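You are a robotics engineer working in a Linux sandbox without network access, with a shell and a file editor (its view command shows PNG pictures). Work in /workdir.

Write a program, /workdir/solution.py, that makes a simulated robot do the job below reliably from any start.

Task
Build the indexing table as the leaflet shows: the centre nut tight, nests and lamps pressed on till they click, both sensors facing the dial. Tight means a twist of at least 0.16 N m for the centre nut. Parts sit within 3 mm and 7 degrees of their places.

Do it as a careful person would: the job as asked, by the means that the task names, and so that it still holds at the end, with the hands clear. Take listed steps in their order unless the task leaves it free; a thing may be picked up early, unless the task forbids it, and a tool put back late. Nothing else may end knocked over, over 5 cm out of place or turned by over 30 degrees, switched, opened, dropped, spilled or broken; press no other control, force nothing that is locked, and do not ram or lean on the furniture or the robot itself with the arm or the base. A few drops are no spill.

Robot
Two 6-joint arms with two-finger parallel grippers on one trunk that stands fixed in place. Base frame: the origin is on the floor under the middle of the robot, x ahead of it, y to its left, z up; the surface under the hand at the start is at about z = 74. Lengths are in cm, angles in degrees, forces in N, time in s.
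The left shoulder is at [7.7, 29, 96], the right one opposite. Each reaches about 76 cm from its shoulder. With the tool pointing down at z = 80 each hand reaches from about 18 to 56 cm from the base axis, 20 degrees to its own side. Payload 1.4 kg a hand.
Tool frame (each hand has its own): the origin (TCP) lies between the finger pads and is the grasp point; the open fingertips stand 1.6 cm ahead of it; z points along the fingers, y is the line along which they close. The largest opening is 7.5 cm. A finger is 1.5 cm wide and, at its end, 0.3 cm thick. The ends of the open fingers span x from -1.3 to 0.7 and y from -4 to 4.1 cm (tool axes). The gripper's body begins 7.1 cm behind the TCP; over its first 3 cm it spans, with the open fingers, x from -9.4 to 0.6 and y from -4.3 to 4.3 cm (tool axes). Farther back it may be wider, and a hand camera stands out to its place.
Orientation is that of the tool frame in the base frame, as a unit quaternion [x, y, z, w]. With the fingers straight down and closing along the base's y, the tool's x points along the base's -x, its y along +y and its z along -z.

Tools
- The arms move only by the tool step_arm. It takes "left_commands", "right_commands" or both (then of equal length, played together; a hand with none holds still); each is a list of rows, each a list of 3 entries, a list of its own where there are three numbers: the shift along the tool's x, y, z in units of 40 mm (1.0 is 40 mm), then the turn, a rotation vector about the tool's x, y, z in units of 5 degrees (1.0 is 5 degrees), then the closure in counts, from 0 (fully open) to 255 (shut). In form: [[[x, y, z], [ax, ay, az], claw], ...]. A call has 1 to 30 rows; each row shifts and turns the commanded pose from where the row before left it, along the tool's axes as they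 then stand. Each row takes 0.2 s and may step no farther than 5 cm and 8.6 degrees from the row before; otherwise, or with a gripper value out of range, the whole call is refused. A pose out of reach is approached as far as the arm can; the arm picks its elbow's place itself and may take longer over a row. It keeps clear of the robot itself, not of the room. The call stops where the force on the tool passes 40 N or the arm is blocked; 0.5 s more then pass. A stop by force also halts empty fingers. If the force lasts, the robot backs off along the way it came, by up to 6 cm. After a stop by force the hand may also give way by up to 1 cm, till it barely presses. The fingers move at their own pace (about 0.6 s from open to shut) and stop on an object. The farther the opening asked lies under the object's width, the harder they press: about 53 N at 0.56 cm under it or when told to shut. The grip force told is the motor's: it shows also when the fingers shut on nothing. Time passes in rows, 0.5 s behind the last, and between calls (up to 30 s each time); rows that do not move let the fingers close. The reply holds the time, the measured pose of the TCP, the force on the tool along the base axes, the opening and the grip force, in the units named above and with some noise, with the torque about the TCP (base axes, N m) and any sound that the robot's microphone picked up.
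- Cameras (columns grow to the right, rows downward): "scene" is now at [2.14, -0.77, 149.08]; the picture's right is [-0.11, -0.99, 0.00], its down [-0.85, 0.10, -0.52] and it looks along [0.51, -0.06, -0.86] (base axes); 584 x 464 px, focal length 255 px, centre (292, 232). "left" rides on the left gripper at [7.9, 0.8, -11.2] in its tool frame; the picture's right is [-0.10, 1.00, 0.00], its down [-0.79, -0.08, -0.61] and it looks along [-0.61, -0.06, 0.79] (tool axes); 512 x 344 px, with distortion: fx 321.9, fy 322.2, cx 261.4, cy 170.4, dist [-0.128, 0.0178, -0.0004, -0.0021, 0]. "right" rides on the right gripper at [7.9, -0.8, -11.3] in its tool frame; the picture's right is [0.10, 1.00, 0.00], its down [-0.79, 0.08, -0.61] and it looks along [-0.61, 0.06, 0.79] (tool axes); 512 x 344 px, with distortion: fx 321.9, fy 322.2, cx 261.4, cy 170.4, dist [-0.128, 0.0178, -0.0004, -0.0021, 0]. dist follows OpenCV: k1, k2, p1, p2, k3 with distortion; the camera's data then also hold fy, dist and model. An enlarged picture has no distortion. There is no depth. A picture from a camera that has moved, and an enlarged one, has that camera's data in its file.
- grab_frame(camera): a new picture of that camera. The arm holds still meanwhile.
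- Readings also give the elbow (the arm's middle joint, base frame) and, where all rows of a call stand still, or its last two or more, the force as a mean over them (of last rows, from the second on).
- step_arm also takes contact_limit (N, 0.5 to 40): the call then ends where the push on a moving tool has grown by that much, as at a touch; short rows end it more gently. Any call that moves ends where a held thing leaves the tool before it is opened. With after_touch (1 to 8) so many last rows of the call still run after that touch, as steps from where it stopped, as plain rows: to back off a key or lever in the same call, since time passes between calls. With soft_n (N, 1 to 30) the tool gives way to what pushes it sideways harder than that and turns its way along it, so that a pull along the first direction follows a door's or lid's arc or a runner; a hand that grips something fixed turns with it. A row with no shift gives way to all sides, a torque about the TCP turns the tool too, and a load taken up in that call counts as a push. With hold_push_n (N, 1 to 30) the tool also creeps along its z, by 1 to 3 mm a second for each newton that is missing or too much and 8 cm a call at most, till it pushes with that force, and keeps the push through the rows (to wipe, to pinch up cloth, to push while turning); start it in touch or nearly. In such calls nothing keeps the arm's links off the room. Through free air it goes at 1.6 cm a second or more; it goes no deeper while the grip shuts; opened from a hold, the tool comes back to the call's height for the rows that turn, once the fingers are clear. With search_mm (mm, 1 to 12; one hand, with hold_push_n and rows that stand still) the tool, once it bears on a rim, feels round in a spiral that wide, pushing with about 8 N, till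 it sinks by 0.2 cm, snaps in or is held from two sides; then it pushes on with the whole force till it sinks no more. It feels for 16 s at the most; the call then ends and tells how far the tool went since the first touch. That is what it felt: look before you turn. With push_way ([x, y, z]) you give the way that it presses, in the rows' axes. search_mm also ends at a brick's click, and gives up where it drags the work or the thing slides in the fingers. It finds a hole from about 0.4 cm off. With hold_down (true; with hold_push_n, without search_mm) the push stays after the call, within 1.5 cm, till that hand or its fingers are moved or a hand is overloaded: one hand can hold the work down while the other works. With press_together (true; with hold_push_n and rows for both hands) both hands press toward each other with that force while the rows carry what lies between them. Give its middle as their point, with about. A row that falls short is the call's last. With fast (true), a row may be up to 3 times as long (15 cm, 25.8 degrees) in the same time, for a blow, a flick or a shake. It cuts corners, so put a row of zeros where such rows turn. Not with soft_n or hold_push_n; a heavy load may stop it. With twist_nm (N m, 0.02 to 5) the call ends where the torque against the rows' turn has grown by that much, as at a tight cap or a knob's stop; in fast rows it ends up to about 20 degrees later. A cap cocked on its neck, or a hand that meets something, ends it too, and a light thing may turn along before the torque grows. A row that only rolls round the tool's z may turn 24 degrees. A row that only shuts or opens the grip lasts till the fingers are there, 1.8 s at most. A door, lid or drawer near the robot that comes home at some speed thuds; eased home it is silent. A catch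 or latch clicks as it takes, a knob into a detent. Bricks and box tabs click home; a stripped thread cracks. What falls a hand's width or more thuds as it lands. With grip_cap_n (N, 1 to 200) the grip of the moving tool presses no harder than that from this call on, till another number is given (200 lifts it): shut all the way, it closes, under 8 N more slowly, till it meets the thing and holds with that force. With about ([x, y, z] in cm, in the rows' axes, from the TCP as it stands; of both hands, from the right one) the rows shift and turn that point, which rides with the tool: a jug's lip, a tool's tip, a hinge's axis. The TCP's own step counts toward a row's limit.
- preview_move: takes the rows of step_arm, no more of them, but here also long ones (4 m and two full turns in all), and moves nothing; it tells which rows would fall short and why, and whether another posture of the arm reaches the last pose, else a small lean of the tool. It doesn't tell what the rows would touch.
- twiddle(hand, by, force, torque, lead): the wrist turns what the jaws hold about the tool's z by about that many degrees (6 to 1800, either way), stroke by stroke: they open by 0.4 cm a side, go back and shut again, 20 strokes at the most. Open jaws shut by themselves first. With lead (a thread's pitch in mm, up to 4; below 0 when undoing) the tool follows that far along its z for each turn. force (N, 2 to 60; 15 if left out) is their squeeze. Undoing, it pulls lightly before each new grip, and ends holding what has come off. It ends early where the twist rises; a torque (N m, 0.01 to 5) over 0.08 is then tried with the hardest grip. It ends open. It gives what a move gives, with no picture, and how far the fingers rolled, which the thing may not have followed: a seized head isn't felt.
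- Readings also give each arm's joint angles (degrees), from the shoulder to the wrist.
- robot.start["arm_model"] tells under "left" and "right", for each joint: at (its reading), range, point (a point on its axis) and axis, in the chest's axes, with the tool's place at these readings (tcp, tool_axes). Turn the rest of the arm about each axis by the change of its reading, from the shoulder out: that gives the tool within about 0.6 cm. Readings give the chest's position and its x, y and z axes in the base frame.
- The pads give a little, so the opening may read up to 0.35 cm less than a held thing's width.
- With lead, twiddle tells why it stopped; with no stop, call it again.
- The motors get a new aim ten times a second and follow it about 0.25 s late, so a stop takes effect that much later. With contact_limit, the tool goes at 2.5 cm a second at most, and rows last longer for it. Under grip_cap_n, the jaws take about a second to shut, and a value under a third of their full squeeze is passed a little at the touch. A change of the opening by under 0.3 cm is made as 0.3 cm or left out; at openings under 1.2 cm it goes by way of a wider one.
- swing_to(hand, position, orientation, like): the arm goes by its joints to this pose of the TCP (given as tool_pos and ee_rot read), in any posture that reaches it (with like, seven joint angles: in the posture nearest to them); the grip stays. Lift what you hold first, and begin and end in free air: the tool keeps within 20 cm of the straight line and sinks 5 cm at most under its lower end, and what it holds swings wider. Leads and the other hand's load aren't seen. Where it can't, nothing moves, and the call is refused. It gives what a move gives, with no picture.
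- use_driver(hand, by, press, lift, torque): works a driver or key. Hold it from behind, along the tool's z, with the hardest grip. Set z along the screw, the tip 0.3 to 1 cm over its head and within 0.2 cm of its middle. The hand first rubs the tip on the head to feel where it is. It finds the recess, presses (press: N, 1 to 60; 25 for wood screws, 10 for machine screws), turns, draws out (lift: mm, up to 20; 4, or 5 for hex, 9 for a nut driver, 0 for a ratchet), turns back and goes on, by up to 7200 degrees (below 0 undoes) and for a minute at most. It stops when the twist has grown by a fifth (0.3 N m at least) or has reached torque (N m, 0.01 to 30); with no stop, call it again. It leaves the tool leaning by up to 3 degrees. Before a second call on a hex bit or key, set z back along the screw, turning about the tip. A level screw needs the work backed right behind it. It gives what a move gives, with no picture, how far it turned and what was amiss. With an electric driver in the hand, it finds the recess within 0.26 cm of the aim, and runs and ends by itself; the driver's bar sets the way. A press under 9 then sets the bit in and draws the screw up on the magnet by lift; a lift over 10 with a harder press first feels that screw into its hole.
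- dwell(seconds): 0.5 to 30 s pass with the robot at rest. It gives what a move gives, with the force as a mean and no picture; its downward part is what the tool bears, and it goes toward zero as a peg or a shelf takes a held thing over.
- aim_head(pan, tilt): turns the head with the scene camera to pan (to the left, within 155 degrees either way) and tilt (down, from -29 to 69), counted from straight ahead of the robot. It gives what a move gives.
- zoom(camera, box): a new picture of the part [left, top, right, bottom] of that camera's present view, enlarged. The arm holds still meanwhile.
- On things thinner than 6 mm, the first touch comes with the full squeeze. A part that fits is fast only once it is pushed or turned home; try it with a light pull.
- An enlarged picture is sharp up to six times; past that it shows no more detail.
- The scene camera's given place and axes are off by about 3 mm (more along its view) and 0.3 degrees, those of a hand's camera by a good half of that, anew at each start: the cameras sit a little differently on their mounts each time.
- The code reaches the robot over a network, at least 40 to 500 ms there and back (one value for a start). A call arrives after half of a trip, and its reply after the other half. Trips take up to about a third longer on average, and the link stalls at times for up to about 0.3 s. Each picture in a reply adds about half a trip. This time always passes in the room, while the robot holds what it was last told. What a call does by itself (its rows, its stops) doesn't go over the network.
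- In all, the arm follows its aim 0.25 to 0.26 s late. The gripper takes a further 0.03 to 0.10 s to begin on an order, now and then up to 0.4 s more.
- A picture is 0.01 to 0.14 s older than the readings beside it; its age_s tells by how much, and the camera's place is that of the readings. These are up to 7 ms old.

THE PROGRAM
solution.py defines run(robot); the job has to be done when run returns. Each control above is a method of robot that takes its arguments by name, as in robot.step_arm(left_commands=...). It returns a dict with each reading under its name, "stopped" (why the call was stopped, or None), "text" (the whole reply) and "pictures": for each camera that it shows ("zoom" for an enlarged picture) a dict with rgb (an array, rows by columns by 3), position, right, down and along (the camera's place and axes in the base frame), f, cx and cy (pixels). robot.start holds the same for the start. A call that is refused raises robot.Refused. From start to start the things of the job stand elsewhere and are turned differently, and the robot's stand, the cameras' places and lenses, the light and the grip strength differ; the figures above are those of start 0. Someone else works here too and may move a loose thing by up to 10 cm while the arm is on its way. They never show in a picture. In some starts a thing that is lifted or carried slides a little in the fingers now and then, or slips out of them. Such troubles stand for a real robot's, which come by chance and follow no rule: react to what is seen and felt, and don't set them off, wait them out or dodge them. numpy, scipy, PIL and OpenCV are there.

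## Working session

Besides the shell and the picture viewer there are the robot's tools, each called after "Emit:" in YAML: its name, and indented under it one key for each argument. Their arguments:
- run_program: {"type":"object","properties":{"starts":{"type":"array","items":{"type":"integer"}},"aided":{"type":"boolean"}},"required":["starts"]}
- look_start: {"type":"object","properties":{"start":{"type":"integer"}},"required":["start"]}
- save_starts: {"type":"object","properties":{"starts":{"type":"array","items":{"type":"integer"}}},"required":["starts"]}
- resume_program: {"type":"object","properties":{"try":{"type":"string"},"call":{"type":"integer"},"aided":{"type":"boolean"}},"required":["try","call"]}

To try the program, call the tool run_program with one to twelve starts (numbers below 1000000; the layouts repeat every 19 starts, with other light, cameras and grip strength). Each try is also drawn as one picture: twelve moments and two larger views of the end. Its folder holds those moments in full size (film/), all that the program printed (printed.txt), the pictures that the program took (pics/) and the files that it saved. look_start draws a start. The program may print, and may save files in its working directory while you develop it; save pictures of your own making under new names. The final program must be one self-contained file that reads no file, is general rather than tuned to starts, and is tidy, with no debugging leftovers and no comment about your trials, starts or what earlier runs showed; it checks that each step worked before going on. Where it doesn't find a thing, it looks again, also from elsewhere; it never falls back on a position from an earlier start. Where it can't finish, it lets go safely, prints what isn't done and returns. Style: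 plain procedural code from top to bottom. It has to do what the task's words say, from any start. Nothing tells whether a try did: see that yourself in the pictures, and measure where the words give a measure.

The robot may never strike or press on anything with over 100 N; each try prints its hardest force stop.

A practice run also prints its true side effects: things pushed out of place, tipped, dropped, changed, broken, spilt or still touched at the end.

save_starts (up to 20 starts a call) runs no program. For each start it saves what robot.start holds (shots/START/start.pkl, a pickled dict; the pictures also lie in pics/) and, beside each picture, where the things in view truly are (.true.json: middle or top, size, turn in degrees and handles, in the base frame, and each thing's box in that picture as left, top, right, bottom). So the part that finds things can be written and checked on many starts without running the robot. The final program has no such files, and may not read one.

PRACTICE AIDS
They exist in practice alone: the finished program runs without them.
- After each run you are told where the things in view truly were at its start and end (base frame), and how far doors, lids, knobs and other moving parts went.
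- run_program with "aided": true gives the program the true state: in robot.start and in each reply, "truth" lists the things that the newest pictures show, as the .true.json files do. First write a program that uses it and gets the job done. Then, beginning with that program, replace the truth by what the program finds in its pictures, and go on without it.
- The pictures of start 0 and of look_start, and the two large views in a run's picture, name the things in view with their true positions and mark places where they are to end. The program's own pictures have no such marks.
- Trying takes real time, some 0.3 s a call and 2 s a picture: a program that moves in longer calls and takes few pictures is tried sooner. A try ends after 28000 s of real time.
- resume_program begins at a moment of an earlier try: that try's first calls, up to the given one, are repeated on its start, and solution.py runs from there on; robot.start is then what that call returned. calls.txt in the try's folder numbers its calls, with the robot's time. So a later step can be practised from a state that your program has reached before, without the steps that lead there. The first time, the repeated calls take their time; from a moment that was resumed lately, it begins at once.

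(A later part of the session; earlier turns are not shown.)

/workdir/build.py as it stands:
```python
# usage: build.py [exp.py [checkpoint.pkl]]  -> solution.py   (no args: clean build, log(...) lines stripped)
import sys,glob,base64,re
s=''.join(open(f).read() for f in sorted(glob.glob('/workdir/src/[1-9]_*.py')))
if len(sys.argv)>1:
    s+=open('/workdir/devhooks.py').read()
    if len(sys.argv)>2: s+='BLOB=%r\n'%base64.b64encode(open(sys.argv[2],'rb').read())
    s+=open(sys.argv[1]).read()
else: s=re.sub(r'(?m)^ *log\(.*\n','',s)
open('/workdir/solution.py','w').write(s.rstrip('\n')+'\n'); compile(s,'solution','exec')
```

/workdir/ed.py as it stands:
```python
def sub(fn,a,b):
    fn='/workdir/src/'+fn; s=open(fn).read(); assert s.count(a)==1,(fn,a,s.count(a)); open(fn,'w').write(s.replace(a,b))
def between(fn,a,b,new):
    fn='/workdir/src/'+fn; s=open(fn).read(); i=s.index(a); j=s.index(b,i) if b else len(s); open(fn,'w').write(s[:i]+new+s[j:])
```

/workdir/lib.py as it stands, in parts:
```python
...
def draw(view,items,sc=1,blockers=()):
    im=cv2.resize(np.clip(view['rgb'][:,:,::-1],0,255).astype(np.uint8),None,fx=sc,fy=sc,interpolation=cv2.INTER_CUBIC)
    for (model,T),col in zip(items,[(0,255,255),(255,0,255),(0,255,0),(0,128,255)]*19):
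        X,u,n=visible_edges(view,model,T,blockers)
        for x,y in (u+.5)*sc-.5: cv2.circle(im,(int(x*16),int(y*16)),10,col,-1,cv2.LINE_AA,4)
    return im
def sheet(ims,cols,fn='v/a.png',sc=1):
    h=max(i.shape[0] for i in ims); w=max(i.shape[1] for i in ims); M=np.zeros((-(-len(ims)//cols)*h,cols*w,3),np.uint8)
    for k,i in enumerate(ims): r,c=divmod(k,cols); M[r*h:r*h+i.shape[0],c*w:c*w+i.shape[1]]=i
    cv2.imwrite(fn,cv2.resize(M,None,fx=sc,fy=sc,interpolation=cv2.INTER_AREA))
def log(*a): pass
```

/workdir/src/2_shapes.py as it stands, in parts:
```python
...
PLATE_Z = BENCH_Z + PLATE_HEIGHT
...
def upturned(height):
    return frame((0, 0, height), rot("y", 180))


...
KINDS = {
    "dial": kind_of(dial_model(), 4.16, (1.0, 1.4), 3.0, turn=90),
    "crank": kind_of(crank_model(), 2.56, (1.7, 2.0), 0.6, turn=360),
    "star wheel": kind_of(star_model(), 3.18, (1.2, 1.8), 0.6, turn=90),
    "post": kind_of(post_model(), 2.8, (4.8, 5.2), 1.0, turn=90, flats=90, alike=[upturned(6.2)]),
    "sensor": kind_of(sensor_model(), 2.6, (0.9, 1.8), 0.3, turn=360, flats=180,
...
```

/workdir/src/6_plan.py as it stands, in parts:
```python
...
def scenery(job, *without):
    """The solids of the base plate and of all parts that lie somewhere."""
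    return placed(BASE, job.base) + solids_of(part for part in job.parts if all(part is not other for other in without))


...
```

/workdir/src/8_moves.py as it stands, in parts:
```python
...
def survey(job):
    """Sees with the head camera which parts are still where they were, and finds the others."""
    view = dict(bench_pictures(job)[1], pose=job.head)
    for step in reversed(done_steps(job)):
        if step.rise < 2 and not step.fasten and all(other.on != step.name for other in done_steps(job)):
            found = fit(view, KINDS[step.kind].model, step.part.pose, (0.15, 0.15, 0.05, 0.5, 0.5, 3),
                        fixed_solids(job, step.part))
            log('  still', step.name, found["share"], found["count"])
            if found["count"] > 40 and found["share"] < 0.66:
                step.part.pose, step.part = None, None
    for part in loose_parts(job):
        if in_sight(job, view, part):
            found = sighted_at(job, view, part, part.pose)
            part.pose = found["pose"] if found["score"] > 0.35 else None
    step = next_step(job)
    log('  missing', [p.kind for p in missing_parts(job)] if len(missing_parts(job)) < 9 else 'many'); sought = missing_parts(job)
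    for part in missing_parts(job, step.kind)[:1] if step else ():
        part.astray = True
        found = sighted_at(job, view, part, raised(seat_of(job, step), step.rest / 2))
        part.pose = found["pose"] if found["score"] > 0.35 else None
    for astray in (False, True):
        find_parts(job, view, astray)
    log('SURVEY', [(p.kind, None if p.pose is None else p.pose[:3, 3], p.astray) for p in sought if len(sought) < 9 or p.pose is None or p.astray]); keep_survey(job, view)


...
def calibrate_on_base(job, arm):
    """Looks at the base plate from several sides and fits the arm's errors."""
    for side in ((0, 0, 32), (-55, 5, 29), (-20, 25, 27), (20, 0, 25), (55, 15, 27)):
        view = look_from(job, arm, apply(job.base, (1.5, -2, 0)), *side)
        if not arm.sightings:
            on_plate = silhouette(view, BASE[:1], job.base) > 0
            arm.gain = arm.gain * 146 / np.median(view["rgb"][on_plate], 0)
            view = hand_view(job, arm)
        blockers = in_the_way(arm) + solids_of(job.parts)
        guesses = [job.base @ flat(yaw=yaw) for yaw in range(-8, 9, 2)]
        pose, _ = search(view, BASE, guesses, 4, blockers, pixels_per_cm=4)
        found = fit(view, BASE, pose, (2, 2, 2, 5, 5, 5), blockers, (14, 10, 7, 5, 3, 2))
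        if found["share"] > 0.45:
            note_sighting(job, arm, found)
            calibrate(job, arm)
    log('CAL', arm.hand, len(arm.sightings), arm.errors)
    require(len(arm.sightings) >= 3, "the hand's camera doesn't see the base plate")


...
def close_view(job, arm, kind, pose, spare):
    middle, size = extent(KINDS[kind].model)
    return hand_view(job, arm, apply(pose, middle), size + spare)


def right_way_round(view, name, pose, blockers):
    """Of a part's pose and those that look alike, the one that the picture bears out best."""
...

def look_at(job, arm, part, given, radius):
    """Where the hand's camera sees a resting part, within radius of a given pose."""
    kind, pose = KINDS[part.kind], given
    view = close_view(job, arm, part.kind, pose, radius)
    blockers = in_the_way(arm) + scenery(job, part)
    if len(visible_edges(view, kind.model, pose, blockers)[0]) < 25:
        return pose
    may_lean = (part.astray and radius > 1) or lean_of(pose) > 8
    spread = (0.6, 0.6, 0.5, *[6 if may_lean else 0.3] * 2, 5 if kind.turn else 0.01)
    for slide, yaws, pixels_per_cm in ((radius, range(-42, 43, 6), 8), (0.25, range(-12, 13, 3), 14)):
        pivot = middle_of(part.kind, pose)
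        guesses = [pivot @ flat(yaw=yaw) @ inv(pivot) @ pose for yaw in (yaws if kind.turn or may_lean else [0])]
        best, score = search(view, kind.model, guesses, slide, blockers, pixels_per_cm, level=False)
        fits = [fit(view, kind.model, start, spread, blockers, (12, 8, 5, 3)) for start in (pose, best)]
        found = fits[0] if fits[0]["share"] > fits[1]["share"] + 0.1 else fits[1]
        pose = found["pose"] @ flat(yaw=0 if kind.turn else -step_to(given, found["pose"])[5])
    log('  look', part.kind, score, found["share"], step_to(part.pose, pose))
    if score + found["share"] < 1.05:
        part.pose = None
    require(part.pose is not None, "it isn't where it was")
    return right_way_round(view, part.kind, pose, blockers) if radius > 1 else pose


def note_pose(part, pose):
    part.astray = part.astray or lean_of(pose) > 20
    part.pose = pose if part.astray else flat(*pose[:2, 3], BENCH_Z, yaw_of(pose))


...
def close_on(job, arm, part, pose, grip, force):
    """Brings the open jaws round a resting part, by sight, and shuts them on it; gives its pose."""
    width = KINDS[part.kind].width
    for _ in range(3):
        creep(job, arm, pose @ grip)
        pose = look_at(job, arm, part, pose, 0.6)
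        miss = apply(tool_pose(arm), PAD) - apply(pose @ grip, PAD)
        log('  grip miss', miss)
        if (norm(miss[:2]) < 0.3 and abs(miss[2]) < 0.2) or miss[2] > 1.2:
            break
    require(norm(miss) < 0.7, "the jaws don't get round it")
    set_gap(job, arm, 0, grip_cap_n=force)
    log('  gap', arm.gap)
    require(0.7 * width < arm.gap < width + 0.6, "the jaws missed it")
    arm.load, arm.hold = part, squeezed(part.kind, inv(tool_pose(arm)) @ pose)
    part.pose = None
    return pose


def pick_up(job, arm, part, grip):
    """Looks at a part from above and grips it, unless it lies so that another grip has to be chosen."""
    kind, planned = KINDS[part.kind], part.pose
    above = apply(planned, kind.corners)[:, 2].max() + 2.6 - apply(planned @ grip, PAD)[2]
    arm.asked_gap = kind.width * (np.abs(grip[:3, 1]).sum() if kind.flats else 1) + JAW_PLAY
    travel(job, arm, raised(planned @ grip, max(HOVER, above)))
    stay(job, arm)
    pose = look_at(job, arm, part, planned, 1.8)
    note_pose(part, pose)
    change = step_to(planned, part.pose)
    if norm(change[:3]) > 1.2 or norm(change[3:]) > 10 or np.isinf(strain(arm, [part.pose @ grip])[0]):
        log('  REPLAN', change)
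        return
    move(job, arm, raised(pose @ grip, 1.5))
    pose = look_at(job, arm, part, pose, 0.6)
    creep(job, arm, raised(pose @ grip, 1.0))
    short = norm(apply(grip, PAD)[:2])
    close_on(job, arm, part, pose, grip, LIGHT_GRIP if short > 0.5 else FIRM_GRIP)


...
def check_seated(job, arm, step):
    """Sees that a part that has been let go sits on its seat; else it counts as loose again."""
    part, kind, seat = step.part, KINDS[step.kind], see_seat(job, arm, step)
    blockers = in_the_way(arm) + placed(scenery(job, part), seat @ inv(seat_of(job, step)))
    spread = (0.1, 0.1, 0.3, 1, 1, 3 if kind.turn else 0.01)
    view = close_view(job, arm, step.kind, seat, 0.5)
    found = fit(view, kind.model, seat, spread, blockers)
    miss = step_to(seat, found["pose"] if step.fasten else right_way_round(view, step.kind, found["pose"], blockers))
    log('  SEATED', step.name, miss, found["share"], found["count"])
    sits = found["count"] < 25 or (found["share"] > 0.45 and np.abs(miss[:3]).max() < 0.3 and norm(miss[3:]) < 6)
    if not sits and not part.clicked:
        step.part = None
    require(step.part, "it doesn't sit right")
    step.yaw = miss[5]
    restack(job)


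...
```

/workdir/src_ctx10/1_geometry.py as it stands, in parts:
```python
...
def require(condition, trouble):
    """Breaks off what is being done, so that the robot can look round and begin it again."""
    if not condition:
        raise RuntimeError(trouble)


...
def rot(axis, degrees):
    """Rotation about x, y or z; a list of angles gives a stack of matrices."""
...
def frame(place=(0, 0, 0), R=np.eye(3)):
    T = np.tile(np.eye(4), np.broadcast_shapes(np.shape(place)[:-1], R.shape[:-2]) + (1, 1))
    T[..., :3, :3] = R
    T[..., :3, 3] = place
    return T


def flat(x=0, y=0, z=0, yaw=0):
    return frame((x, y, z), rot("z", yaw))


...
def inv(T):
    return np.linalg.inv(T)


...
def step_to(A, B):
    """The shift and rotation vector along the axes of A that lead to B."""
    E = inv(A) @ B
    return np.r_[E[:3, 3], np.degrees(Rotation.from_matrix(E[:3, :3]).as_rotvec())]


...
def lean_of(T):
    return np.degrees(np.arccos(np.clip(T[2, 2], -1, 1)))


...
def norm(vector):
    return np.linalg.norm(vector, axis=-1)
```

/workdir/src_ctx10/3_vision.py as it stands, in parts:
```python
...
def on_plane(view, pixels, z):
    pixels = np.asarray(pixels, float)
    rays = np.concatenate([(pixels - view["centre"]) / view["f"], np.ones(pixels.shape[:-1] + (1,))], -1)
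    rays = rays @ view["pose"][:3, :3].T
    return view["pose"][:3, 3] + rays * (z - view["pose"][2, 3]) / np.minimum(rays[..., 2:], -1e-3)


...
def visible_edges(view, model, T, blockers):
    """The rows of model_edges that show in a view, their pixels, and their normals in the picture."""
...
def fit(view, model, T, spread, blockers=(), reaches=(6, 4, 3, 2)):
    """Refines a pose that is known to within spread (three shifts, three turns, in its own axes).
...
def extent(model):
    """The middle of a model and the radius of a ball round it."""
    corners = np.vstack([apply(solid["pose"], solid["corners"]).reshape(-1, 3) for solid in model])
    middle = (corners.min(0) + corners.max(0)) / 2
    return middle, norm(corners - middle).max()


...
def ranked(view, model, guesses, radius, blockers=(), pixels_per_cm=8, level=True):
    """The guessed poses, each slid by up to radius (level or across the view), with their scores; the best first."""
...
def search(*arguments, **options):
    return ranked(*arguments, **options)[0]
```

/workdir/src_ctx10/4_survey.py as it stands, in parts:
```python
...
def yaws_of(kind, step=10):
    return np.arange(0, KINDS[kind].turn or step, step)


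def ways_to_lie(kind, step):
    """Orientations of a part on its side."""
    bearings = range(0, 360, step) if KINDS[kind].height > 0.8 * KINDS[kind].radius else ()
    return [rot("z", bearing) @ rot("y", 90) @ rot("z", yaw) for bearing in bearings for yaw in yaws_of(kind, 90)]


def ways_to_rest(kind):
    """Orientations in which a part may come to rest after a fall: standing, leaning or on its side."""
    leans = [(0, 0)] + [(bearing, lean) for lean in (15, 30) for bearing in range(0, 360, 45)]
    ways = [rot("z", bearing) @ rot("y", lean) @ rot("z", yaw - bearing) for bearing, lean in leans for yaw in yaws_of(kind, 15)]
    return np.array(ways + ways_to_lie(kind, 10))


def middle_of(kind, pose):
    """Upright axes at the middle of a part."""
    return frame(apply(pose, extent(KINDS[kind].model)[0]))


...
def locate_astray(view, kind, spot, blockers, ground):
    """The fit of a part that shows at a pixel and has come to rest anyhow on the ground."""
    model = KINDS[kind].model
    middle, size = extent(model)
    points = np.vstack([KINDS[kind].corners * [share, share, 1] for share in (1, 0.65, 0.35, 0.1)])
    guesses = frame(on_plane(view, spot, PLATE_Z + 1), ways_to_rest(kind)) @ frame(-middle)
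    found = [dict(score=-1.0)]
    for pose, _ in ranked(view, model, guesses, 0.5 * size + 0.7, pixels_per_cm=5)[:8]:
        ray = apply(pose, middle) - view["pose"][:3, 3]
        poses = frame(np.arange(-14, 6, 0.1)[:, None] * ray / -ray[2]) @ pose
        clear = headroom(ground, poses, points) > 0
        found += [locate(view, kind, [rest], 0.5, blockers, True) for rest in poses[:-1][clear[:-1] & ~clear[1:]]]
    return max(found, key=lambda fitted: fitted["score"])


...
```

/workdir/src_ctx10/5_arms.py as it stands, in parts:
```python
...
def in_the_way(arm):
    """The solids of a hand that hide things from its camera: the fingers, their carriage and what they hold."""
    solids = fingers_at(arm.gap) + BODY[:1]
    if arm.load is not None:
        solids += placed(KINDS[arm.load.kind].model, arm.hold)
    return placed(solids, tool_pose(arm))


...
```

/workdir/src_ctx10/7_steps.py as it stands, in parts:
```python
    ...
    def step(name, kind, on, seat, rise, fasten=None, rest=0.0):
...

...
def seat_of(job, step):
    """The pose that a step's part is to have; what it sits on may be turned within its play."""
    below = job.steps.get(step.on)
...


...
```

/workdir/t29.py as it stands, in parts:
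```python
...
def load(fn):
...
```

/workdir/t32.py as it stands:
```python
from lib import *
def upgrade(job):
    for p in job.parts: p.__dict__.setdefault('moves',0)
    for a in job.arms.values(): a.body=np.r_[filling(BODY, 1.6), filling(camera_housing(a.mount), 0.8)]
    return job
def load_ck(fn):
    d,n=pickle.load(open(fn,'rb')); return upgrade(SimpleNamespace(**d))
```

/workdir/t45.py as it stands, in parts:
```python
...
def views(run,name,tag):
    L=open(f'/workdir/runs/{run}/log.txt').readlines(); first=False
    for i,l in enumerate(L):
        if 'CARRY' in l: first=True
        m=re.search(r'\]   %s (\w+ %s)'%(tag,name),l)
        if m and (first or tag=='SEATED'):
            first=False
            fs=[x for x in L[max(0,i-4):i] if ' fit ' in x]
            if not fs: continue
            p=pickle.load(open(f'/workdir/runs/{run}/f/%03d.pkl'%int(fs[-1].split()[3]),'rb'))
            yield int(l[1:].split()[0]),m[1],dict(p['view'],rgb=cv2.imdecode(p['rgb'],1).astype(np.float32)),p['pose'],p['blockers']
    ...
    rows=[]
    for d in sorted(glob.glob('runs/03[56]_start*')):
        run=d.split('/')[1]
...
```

View /workdir/v/a.png

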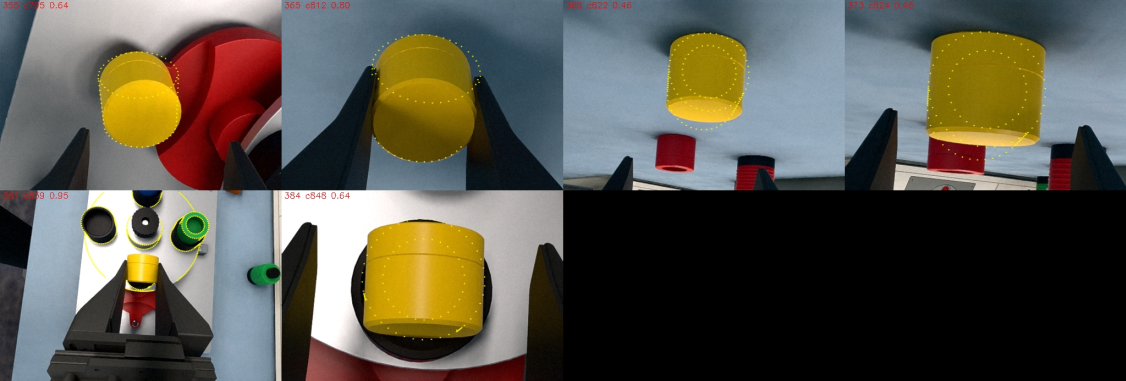

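```bash
cd /workdir && python3 - <<'E'
from ed import *
between('4_survey.py','def ways_to_rest(','def middle_of(','''def ways_to_rest(kind, point):
    """Poses in which a part may rest round a point after a fall: standing, leaning, upside down or on its side."""
    leans = [(0, 0)] + [(bearing, lean) for lean in (15, 30) for bearing in range(0, 360, 45)]
    leans += [(bearing, 180 - lean) for bearing, lean in leans if KINDS[kind].marks]
    ways = [rot("z", bearing) @ rot("y", lean) @ rot("z", yaw - bearing) for bearing, lean in leans for yaw in yaws_of(kind, 15)]
    return frame(point, np.array(ways + ways_to_lie(kind, 10))) @ frame(-extent(KINDS[kind].model)[0])


''')
sub('4_survey.py','''frame(on_plane(view, spot, PLATE_Z + 1), ways_to_rest(kind)) @ frame(-middle)''','''ways_to_rest(kind, on_plane(view, spot, PLATE_Z + 1))''')
between('8_moves.py','def look_at(','def note_pose(','''def seen_near(view, name, given, radius, blockers, may_lean):
    """The pose that a close view gives to a part within radius of a given one, and a score."""
    kind, pose = KINDS[name], given
    spread = (0.6, 0.6, 0.5, *[6 if may_lean else 0.3] * 2, 5 if kind.turn else 0.01)
    for slide, yaws, pixels_per_cm in ((radius, range(-42, 43, 6), 8), (0.25, range(-12, 13, 3), 14)):
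        pivot = middle_of(name, pose)
        guesses = [pivot @ flat(yaw=yaw) @ inv(pivot) @ pose for yaw in (yaws if kind.turn or may_lean else [0])]
        best, score = search(view, kind.model, guesses, slide, blockers, pixels_per_cm, level=False)
        fits = [fit(view, kind.model, start, spread, blockers, (12, 8, 5, 3)) for start in (pose, best)]
        found = fits[0] if fits[0]["share"] > fits[1]["share"] + 0.1 else fits[1]
        pose = found["pose"] @ flat(yaw=0 if kind.turn else -step_to(given, found["pose"])[5])
    return pose, score + found["share"]


def look_at(job, arm, part, given, first=False):
    """Where the hand's camera sees a resting part. A first look also sees which way round it lies."""
    model, radius = KINDS[part.kind].model, 1.8 if first else 0.6
    view = close_view(job, arm, part.kind, given, radius)
    blockers = in_the_way(arm) + scenery(job, part)
    if len(visible_edges(view, model, given, blockers)[0]) < 25:
        return given
    pose, score = seen_near(view, part.kind, given, radius, blockers, (first and part.astray) or lean_of(given) > 8)
    if first and part.astray:
        guesses = ways_to_rest(part.kind, middle_of(part.kind, given)[:3, 3])
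        for guess, _ in ranked(view, model, guesses, radius, blockers, level=False)[:3]:
            other = seen_near(view, part.kind, guess, 0.6, blockers, True)
            log('  anyhow', score, other[1], lean_of(pose), lean_of(other[0]))
            pose, score = other if other[1] > score + 0.15 else (pose, score)
    log('  look', part.kind, score, step_to(part.pose, pose))
    if score < 1.05:
        part.pose = None
    require(part.pose is not None, "it isn't where it was")
    return right_way_round(view, part.kind, pose, blockers) if first else pose


''')
sub('8_moves.py','''look_at(job, arm, part, planned, 1.8)''','''look_at(job, arm, part, planned, first=True)''')
sub('8_moves.py','''    pose = look_at(job, arm, part, pose, 0.6)
    creep''','''    pose = look_at(job, arm, part, pose)
    creep''')
sub('8_moves.py','''look_at(job, arm, part, pose, 0.6)''','''look_at(job, arm, part, pose)''')
E
cat > t48.py <<'E'
# replay first looks at astray parts
from lib import *
import lib,re,sys
S=[]
lib.log=lambda *a:S.append(a)
def astray_looks(run):
    L=open(f'/workdir/runs/{run}/log.txt').readlines(); first=False
    for i,l in enumerate(L):
        if 'CARRY' in l: first=True
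        m=re.search(r'\]   look ([a-z ]+) [-\d]',l)
        if m and first:
            first=False; c=l[1:].split()[0]
            fs=[x for x in L[max(0,i-5):i] if ' fit ' in x and x.startswith('[%s '%c)]
            p=pickle.load(open(f'/workdir/runs/{run}/f/%03d.pkl'%int(fs[0].split()[3]),'rb'))
            if p['spread'][3]>1: yield int(c),m[1],dict(p['view'],rgb=cv2.imdecode(p['rgb'],1).astype(np.float32)),p['T'],p['blockers']
ims=[]; n=0
for d in sorted(glob.glob('runs/03[56]_start*')):
    run=d.split('/')[1]
    for c,name,view,given,bl in astray_looks(run):
        n+=1
        if run=='036_start49' and c>1200 or run=='036_start46' and 90<c<140: continue
        t0=time.time(); S.clear()
        lib.close_view=lambda *a:view; lib.in_the_way=lambda a:bl; lib.scenery=lambda *a:[]
        part=SimpleNamespace(kind=name,pose=given,astray=True)
        try: pose=lib.look_at(None,None,part,given,True)
        except RuntimeError: pose=None
        A=[s for s in S if s[0]=='  anyhow']; sc=[s for s in S if s[0]=='  look'][0][2]
        ch=pose is None or norm(step_to(given,pose)[3:])>25 or sc<1.45
        print('*' if ch else ' ',run,c,name,'%.0fs'%(time.time()-t0),'local %.2f'%A[0][1],'others',np.array([a[2] for a in A]),'lean %.0f ->'%lean_of(given),None if pose is None else round(lean_of(pose)))
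        if ch:
            im=draw(dict(view,rgb=255*(view['rgb']/255)**.7),[(KINDS[name].model,given if pose is None else pose)],blockers=bl); cv2.putText(im,f'{run[-2:]} {c}',(5,30),0,1,(0,0,255),2); ims.append(im)
sheet(ims,5,sc=.48)
E
python3 t48.py
```

```text
  035_start23 804 post 1s local 1.75 others [1.76 1.49 1.75] lean 90 -> 90
  035_start23 825 post 1s local 1.73 others [1.73 1.73 1.13] lean 90 -> 89
  035_start28 352 star wheel 2s local 1.75 others [1.74 0.95 0.98] lean 17 -> 17
  035_start34 141 crank 3s local 1.75 others [1.75 1.75 0.79] lean 22 -> 21
  036_start38 601 nest 1s local 2.10 others [2.09 1.67 1.65] lean 0 -> 0
  036_start38 604 nest 1s local 2.04 others [2.05 2.03 1.94] lean 0 -> 1
  036_start38 607 nest 1s local 2.12 others [2.12 2.11 2.03] lean 1 -> 0
  036_start38 610 nest 1s local 2.09 others [2.09 2.07 1.99] lean 0 -> 0
  036_start38 613 nest 1s local 2.10 others [2.1  2.08 1.99] lean 0 -> 0
  036_start38 616 nest 1s local 2.10 others [2.09 2.07 1.99] lean 0 -> 0
  036_start38 619 nest 1s local 2.13 others [2.12 2.11 2.03] lean 0 -> 0
* 036_start38 1051 sensor 3s local 1.76 others [1.92 1.4  1.7 ] lean 89 -> 92
  036_start40 246 star wheel 1s local 1.74 others [1.74 1.14 0.81] lean 0 -> 0
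  036_start40 327 dial 2s local 1.72 others [1.72 1.72 1.71] lean 1 -> 0
  036_start41 219 star wheel 1s local 1.70 others [1.7  1.56 1.45] lean 19 -> 19
  036_start41 891 post 1s local 1.78 others [1.78 1.68 1.79] lean 90 -> 95
* 036_start41 1050 sensor 3s local 1.59 others [1.83 1.58 1.63] lean 91 -> 90
* 036_start41 1077 sensor 3s local 1.57 others [1.87 1.59 1.51] lean 90 -> 90
  036_start41 1082 sensor 4s local 1.81 others [1.6  1.73 1.81] lean 90 -> 90
  036_start41 1110 sensor 4s local 1.83 others [1.7  1.67 1.83] lean 90 -> 87
* 036_start44 785 yellow workpiece 1s local 1.37 others [2.18 2.13 2.14] lean 92 -> 177
* 036_start44 790 yellow workpiece 1s local 1.30 others [2.18 2.12 2.13] lean 96 -> 177
* 036_start44 795 yellow workpiece 1s local 1.52 others [2.18 2.13 2.12] lean 99 -> 177
* 036_start44 822 yellow workpiece 1s local 1.12 others [2.15 1.86 1.51] lean 90 -> 180
* 036_start44 1238 yellow workpiece 1s local 1.74 others [2.1  2.11 2.1 ] lean 86 -> 91
  036_start46 170 tall bush 1s local 2.09 others [2.09 1.13 1.07] lean 2 -> 1
  036_start46 201 tall bush 1s local 2.07 others [2.07 1.08 1.93] lean 1 -> 2
  036_start46 654 nest 1s local 1.90 others [1.93 1.8  1.32] lean 0 -> 0
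  036_start46 657 nest 1s local 1.85 others [1.8  1.83 1.29] lean 0 -> 0
  036_start46 661 nest 1s local 2.24 others [2.24 2.18 2.18] lean 0 -> 0
  036_start46 665 nest 1s local 1.92 others [1.94 1.79 1.54] lean 0 -> 0
  036_start46 755 nest 1s local 2.07 others [2.14 2.13 2.12] lean 1 -> 11
  036_start46 759 nest 1s local 2.22 others [2.23 2.23 2.2 ] lean 11 -> 13
  036_start46 762 nest 1s local 2.20 others [2.2  2.16 1.91] lean 13 -> 13
  036_start46 818 nest 1s local 2.12 others [2.13 2.1  2.13] lean 13 -> 14
  036_start46 1354 nest 1s local 2.05 others [2.05 1.51 1.3 ] lean 1 -> 0
  036_start46 1359 nest 1s local 2.05 others [2.05 1.52 1.2 ] lean 0 -> 1
  036_start46 1364 nest 1s local 2.05 others [2.05 1.54 1.2 ] lean 1 -> 1
  036_start46 1369 nest 1s local 2.01 others [2.02 1.49 1.23] lean 1 -> 0
  036_start46 1374 nest 1s local 2.03 others [2.03 1.49 1.23] lean 1 -> 1
  036_start46 1379 nest 1s local 2.04 others [2.04 1.52 1.32] lean 1 -> 1
  036_start46 1384 nest 1s local 2.06 others [2.06 1.67 1.23] lean 1 -> 1
  036_start46 1389 nest 1s local 2.03 others [2.03 1.52 1.3 ] lean 1 -> 1
  036_start46 1394 nest 1s local 2.06 others [2.04 1.49 1.21] lean 1 -> 1
  036_start46 1399 nest 1s local 2.05 others [2.06 1.61 1.23] lean 1 -> 1
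  036_start46 1457 nest 1s local 2.05 others [2.06 1.98 2.  ] lean 8 -> 1
  036_start46 1462 nest 1s local 1.91 others [1.91 1.07 1.61] lean 1 -> 1
  036_start46 1467 nest 1s local 1.80 others [1.79 1.63 1.11] lean 1 -> 1
  036_start46 1509 nest 1s local 1.94 others [1.5  1.93 1.4 ] lean 0 -> 0
  036_start46 1515 nest 1s local 1.98 others [1.99 1.47 1.7 ] lean 0 -> 1
  036_start48 262 star wheel 2s local 1.67 others [1.66 1.5  1.39] lean 20 -> 20
* 036_start48 1030 green workpiece 1s local 1.04 others [1.1  1.25 1.38] lean 90 -> 92
  036_start48 1049 green workpiece 1s local 1.49 others [1.5  1.57 0.92] lean 1 -> 0
  036_start48 1053 green workpiece 1s local 1.61 others [1.6  1.64 1.19] lean 0 -> 0
  036_start48 1057 green workpiece 1s local 1.81 others [1.2  1.87 1.32] lean 0 -> 0
  036_start48 1060 green workpiece 1s local 1.77 others [1.84 1.53 1.14] lean 0 -> 0
  036_start48 1063 green workpiece 1s local 1.82 others [1.89 1.59 1.18] lean 0 -> 0
  036_start48 1066 green workpiece 1s local 1.79 others [1.88 1.54 1.14] lean 0 -> 0
* 036_start48 1168 post 2s local 1.64 others [1.64 1.65 1.03] lean 90 -> 90
  036_start49 657 nest 1s local 2.01 others [2.06 2.02 2.05] lean 91 -> 91
* 036_start49 761 blue workpiece 1s local 1.64 others [2.02 2.02 2.02] lean 89 -> 91
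* 036_start49 1149 blue workpiece 1s local 1.08 others [1.48 1.13 1.51] lean 18 -> 147
* 036_start49 1152 blue workpiece 1s local 1.14 others [1.49 1.5  1.47] lean 20 -> 145
* 036_start49 1196 blue workpiece 1s local 1.06 others [1.53 1.16 1.24] lean 18 -> 146
  036_start50 373 nut 1s local 1.69 others [1.15 1.7  1.55] lean 0 -> 1
  036_start50 378 nut 1s local 1.56 others [1.14 1.55 1.45] lean 1 -> 0
  036_start50 383 nut 1s local 1.79 others [1.21 1.79 1.56] lean 0 -> 1
  036_start50 388 nut 1s local 1.72 others [1.2  1.71 1.15] lean 1 -> 0
  036_start50 394 nut 1s local 1.73 others [1.5  1.74 1.38] lean 0 -> 1
  036_start50 400 nut 1s local 1.67 others [1.56 1.67 1.51] lean 1 -> 1
* 036_start55 375 nut 1s local 1.12 others [1.82 1.13 1.14] lean 30 -> 179
  036_start56 322 nut 1s local 1.79 others [1.53 1.7  1.52] lean 0 -> 1
  036_start56 325 nut 1s local 1.81 others [1.57 1.58 1.72] lean 0 -> 1
  036_start56 328 nut 1s local 1.79 others [1.69 1.6  1.67] lean 1 -> 1
  036_start56 331 nut 1s local 1.88 others [1.66 1.77 1.87] lean 1 -> 1
  036_start56 334 nut 1s local 1.82 others [1.73 1.69 1.68] lean 1 -> 1
  036_start56 337 nut 1s local 1.83 others [1.65 1.57 1.72] lean 0 -> 1
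  036_start56 340 nut 1s local 1.83 others [1.76 1.6  1.73] lean 1 -> 1
  036_start56 971 sensor 3s local 1.73 others [1.7  1.78 1.73] lean 89 -> 90
  036_start56 976 sensor 3s local 1.80 others [1.8  1.68 1.72] lean 90 -> 90
  036_start56 999 sensor 3s local 1.93 others [1.93 1.46 1.46] lean 90 -> 90
```

View /workdir/v/a.png

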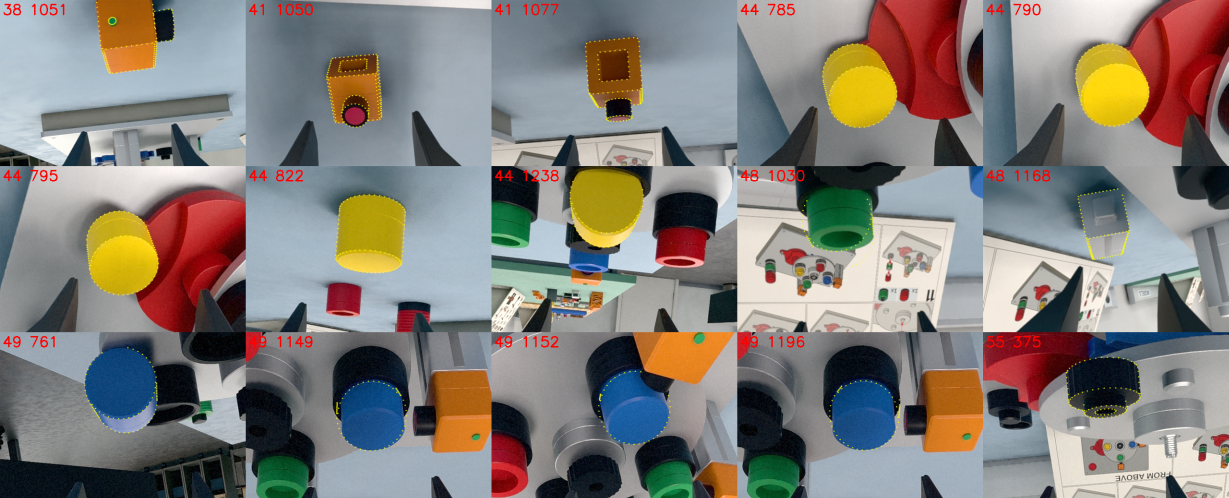

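```bash
cd /workdir && python3 - <<'E'
from ed import *
sub('8_moves.py','''        guesses = ways_to_rest(part.kind, middle_of(part.kind, given)[:3, 3])
''','''        guesses = np.vstack([ways_to_rest(part.kind, middle_of(part.kind, given)[:3, 3] - [0, 0, sunk]) for sunk in (0, 1)])
''')
E
sed -i "s/if run=='036_start49' and c>1200 or run=='036_start46' and 90<c<140: continue/if run not in ('036_start49','036_start48','036_start41'): continue/" t48.py; python3 t48.py
```

```text
  036_start41 219 star wheel 2s local 1.70 others [1.7  1.7  1.56] lean 19 -> 19
  036_start41 891 post 2s local 1.78 others [1.78 1.68 1.66] lean 90 -> 95
  036_start41 1050 sensor 5s local 1.59 others [1.67 1.68 1.58] lean 91 -> 91
* 036_start41 1077 sensor 5s local 1.57 others [1.57 1.57 1.87] lean 90 -> 90
  036_start41 1082 sensor 5s local 1.81 others [1.6  1.6  1.73] lean 90 -> 90
  036_start41 1110 sensor 5s local 1.83 others [1.7  1.67 1.84] lean 90 -> 87
  036_start48 262 star wheel 2s local 1.67 others [1.66 1.5  1.5 ] lean 20 -> 20
* 036_start48 1030 green workpiece 1s local 1.04 others [1.53 1.49 1.64] lean 90 -> 150
  036_start48 1049 green workpiece 1s local 1.49 others [1.5  1.57 1.52] lean 1 -> 0
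  036_start48 1053 green workpiece 1s local 1.61 others [1.6  1.64 1.19] lean 0 -> 0
  036_start48 1057 green workpiece 1s local 1.81 others [1.2  1.87 1.32] lean 0 -> 0
  036_start48 1060 green workpiece 1s local 1.77 others [1.84 1.53 1.14] lean 0 -> 0
  036_start48 1063 green workpiece 1s local 1.82 others [1.89 1.59 1.18] lean 0 -> 0
  036_start48 1066 green workpiece 1s local 1.79 others [1.88 1.54 1.14] lean 0 -> 0
* 036_start48 1168 post 2s local 1.64 others [1.64 1.65 1.64] lean 90 -> 90
  036_start49 657 nest 1s local 2.01 others [2.06 2.02 1.95] lean 91 -> 91
* 036_start49 761 blue workpiece 1s local 1.64 others [2.02 2.02 2.02] lean 89 -> 91
* 036_start49 1149 blue workpiece 1s local 1.08 others [1.56 1.48 1.43] lean 18 -> 142
* 036_start49 1152 blue workpiece 1s local 1.14 others [1.49 1.5  1.47] lean 20 -> 145
* 036_start49 1196 blue workpiece 1s local 1.06 others [1.55 1.53 1.32] lean 18 -> 145
* 036_start49 1212 blue workpiece 1s local 1.03 others [1.51 1.48 1.51] lean 18 -> 169
* 036_start49 1228 blue workpiece 1s local 1.41 others [1.57 1.59 1.57] lean 18 -> 152
* 036_start49 1231 blue workpiece 1s local 1.51 others [1.66 1.68 1.61] lean 24 -> 150
* 036_start49 1234 blue workpiece 1s local 0.86 others [1.75 1.56 1.53] lean 29 -> 178
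* 036_start49 1250 blue workpiece 1s local 1.38 others [1.55 1.58 1.54] lean 18 -> 150
* 036_start49 1306 blue workpiece 1s local 1.20 others [1.68 1.68 1.69] lean 18 -> 148
* 036_start49 1309 blue workpiece 1s local 1.33 others [1.68 1.58 1.69] lean 19 -> 151
* 036_start49 1450 blue workpiece 1s local 1.04 others [1.43 1.51 1.63] lean 18 -> 142
```

View /workdir/v/a.png

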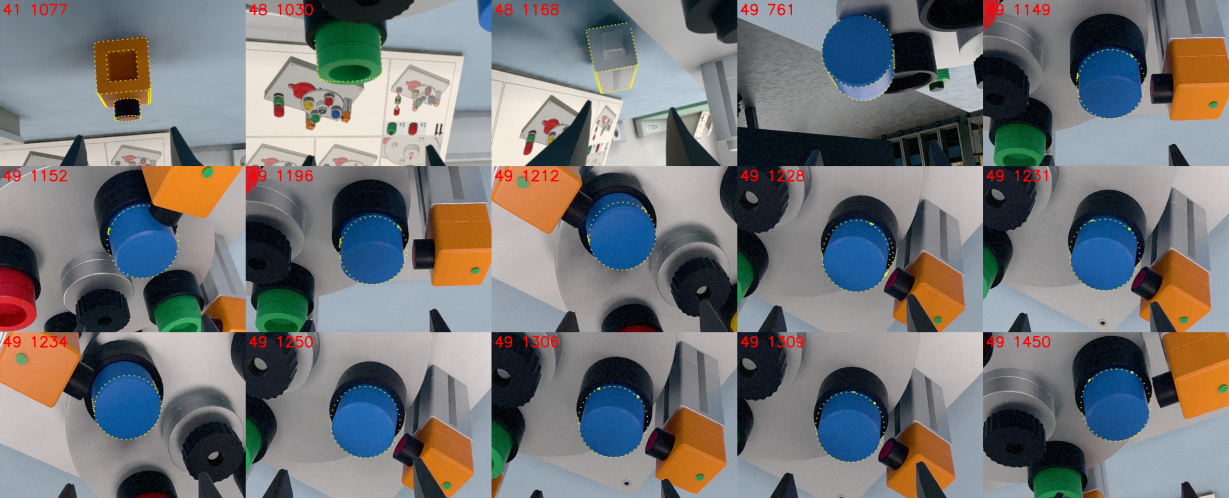

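```bash
cd /workdir && python3 - <<'E'
from ed import *
sub('8_moves.py','''np.vstack([ways_to_rest(part.kind, middle_of(part.kind, given)[:3, 3] - [0, 0, sunk]) for sunk in (0, 1)])''','''ways_to_rest(part.kind, middle_of(part.kind, given)[:3, 3])''')
E
cat > t49.py <<'E'
exec(open('t48.py').read().split('ims=[]; n=0')[0])
from t32 import load_ck
for run,st in (('036_start49','blue workpiece'),('036_start48','green workpiece')):
    job=load_ck(f'runs/{run}/ck_end.pkl'); seat=seat_of(job,job.steps[st])
    for c,name,view,given,bl in astray_looks(run):
        if name==st and c>1000:
            r=[seen_near(view,name,g,1.8,bl,True) for g in (given,seat,seat@upturned(2.4))]
            print(run,c,[(round(s,2),round(lean_of(p))) for p,s in r])
E
python3 t49.py
```

```text
036_start49 1149 [(np.float64(1.08), 19), (np.float64(1.25), 1), (np.float64(1.82), 178)]
036_start49 1152 [(np.float64(1.14), 17), (np.float64(1.3), 1), (np.float64(1.79), 178)]
036_start49 1196 [(np.float64(1.06), 17), (np.float64(1.28), 1), (np.float64(1.84), 178)]
036_start49 1212 [(np.float64(1.03), 15), (np.float64(1.29), 0), (np.float64(1.7), 178)]
036_start49 1228 [(np.float64(1.41), 23), (np.float64(1.41), 0), (np.float64(1.8), 178)]
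036_start49 1231 [(np.float64(1.51), 29), (np.float64(1.39), 0), (np.float64(1.83), 178)]
036_start49 1234 [(np.float64(0.86), 32), (np.float64(1.32), 0), (np.float64(1.72), 178)]
036_start49 1250 [(np.float64(1.38), 21), (np.float64(1.4), 0), (np.float64(1.83), 178)]
036_start49 1306 [(np.float64(1.2), 23), (np.float64(1.37), 0), (np.float64(1.84), 179)]
036_start49 1309 [(np.float64(1.33), 25), (np.float64(1.41), 0), (np.float64(1.84), 178)]
036_start49 1450 [(np.float64(1.04), 20), (np.float64(1.34), 0), (np.float64(1.82), 178)]
036_start48 1030 [(np.float64(1.04), 88), (np.float64(1.66), 1), (np.float64(1.64), 179)]
036_start48 1049 [(np.float64(1.49), 0), (np.float64(1.49), 0), (np.float64(1.55), 179)]
036_start48 1053 [(np.float64(1.61), 0), (np.float64(1.57), 0), (np.float64(1.63), 179)]
036_start48 1057 [(np.float64(1.81), 0), (np.float64(1.81), 0), (np.float64(1.83), 178)]
036_start48 1060 [(np.float64(1.77), 0), (np.float64(1.77), 0), (np.float64(1.84), 179)]
036_start48 1063 [(np.float64(1.82), 0), (np.float64(1.78), 0), (np.float64(1.87), 179)]
036_start48 1066 [(np.float64(1.79), 0), (np.float64(1.79), 0), (np.float64(1.88), 179)]
```

```bash
cd /workdir && python3 - <<'E'
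from ed import *
sub('8_moves.py','''    miss = step_to(seat, found["pose"] if step.fasten else right_way_round(view, step.kind, found["pose"], blockers))
''','''    seen = found["pose"] if step.fasten else right_way_round(view, step.kind, found["pose"], blockers)
    miss = step_to(seat, seen)
''')
sub('8_moves.py','''        step.part = None
    require(step.part,''','''        step.part, part.pose = None, seen
    require(step.part,''')
E
grep -h "SEATED" runs/03[3-6]_start*/log.txt | sed 's/.*SEATED //; s/nest for [a-z]*/nest/; s/[a-z]* workpiece/wp/; s/\[.*\]/|/' | awk -F'|' '{split($2,a," "); if(a[2]>=25) print $1"|"a[1]}' | sort -t'|' -k1,1 -k2,2n | awk -F'|' '{n[$1]++; if(n[$1]<=6) s[$1]=s[$1]" "$2} END{for(k in n) print k, n[k], s[k]}'; cat t40.py | head -30
```

```text
red lamp  21  0.97 0.971 0.985 0.985 0.985 1.0
left sensor  23  0.731 0.761 0.762 0.764 0.776 0.776
green lamp  21  0.85 0.886 0.893 0.904 0.909 0.912
dial  32  0.788 0.803 0.805 0.819 0.828 0.839
far post  16  0.741 0.778 0.848 0.875 0.879 0.88
nest  118  0.957 0.958 0.958 0.978 0.978 0.978
crank  32  0.782 0.796 0.801 0.817 0.818 0.818
centre nut  30  0.83 0.852 0.852 0.854 0.864 0.864
left post  26  0.764 0.768 0.773 0.779 0.786 0.788
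far sensor  25  0.804 0.832 0.835 0.835 0.84 0.846
tall bush  33  0.961 0.966 0.98 0.98 0.98 0.983
star wheel  32  0.78 0.789 0.821 0.84 0.841 0.846
wp  114  0.64 0.75 0.791 0.814 0.826 0.86
short bush  32  0.932 0.952 0.953 0.953 0.957 0.976
# replay the survey logic on saved head views
from t31 import *
from t33 import play_out
import lib
for fn in sys.argv[1:]:
    job,view=load_survey(fn)
    if view['rgb'].shape[1]==512: print(fn,'hand view'); continue
    job.head=view['pose']
    L=[]
    survey.__globals__.update(bench_pictures=lambda job:(None,view),keep_survey=lambda *a:None,log=lambda *a:L.append(' '.join(str(round(float(x),2)) if isinstance(x,(float,np.floating)) else str(x) for x in a)))
    for p in job.parts:
        if p.astray and all(p is not s.part for s in job.steps.values()): p.pose=None
    t0=time.time(); survey(job); print(fn,len(done_steps(job)),'%.0fs'%(time.time()-t0),' |'.join(L)[:900],[round(lean_of(p.pose)) for p in job.parts if p.astray and p.pose is not None],flush=True)
```

```bash
cd /workdir && python3 - <<'E'
from ed import *
sub('8_moves.py','found["share"] > 0.45 and np.abs(miss[:3])','found["share"] > 0.6 and np.abs(miss[:3])')
E
python3 t40.py runs/036_start44/survey781.pkl runs/036_start49/survey758.pkl runs/036_start46/survey922.pkl runs/036_start55/survey283.pkl 2>&1 | sed 's/array//g; s/  */ /g' | cut -c1-420; cat t39.py | head -30
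```

```text
runs/036_start44/survey781.pkl 12 2s still green workpiece 0.94 86 | still blue workpiece 0.97 86 | missing ['yellow workpiece'] | find yellow workpiece True [1.1, 1.1, -1.0, -1.0] |SURVEY [('yellow workpiece', ([ 46.73, -19.6 , 80.87]), True)] [0, 0, 0, 0, 0, 0, 0, 0, 0, 0, 0, 0, 177]
runs/036_start49/survey758.pkl 10 2s missing ['blue workpiece'] | find blue workpiece True [0.95, 0.95, -1.0, -1.0] |SURVEY [('blue workpiece', ([40.68, 4.56, 83.13]), True)] [0, 0, 0, 0, 0, 0, 0, 0, 0, 0, 89]
runs/036_start46/survey922.pkl 8 4s missing ['nest'] | find nest True [1.22, 0.77, 0.47, 0.15, 0.05, -0.02] |SURVEY [('nest', ([48.8 , -1.87, 81.58]), True)] [0, 0, 0, 0, 0, 0, 0, 2, 0]
runs/036_start55/survey283.pkl 5 1s missing [] |SURVEY [] [0, 0, 0, 0, 0]
from t33 import *
import sys
def whole(job):
    t0=time.time(); out=[]
    for _ in range(45):
        st=next_step(job)
        if not st: break
        try: pl=next_plan(job,st)
        except RuntimeError as e: out.append('FAIL %s %s'%(st.name,e)); break
        sh=GRIP_SHORTS[pl.choice[1]]
        txt=f'[{len(done_steps(job))}]{pl.part.kind[:9]}:{pl.arm.hand[0]}{GRIP_TILTS[pl.choice[1]]:.0f}h{GRIP_HEIGHTS[pl.choice[1]]}'+(f's{sh}' if sh else '')+('>' if pl.spot is not None else '')+f'({pl.cost:.1f})'+str(pl.part.pose[:2,3].round(1))
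        if pl.spot is not None or pl.cost>5: out.append(txt)
        if pl.spot is not None: pl.part.pose=pl.spot; pl.part.moves+=1; pl.part.astray=lean_of(pl.spot)>40
        else: st.part=pl.part; restack(job)
    print('%.0fs'%(time.time()-t0),' | '.join(out),flush=True)
if __name__=='__main__':
    for fn in sys.argv[1:]:
        print(fn); whole(load_ck(fn))
```

```bash
cd /workdir && rm -rf runs/02* runs/030* runs/031* && python3 build.py x16.py && df -h . | tail -1
```

```text
/dev/vda        252G   27G   55G  33% /
```

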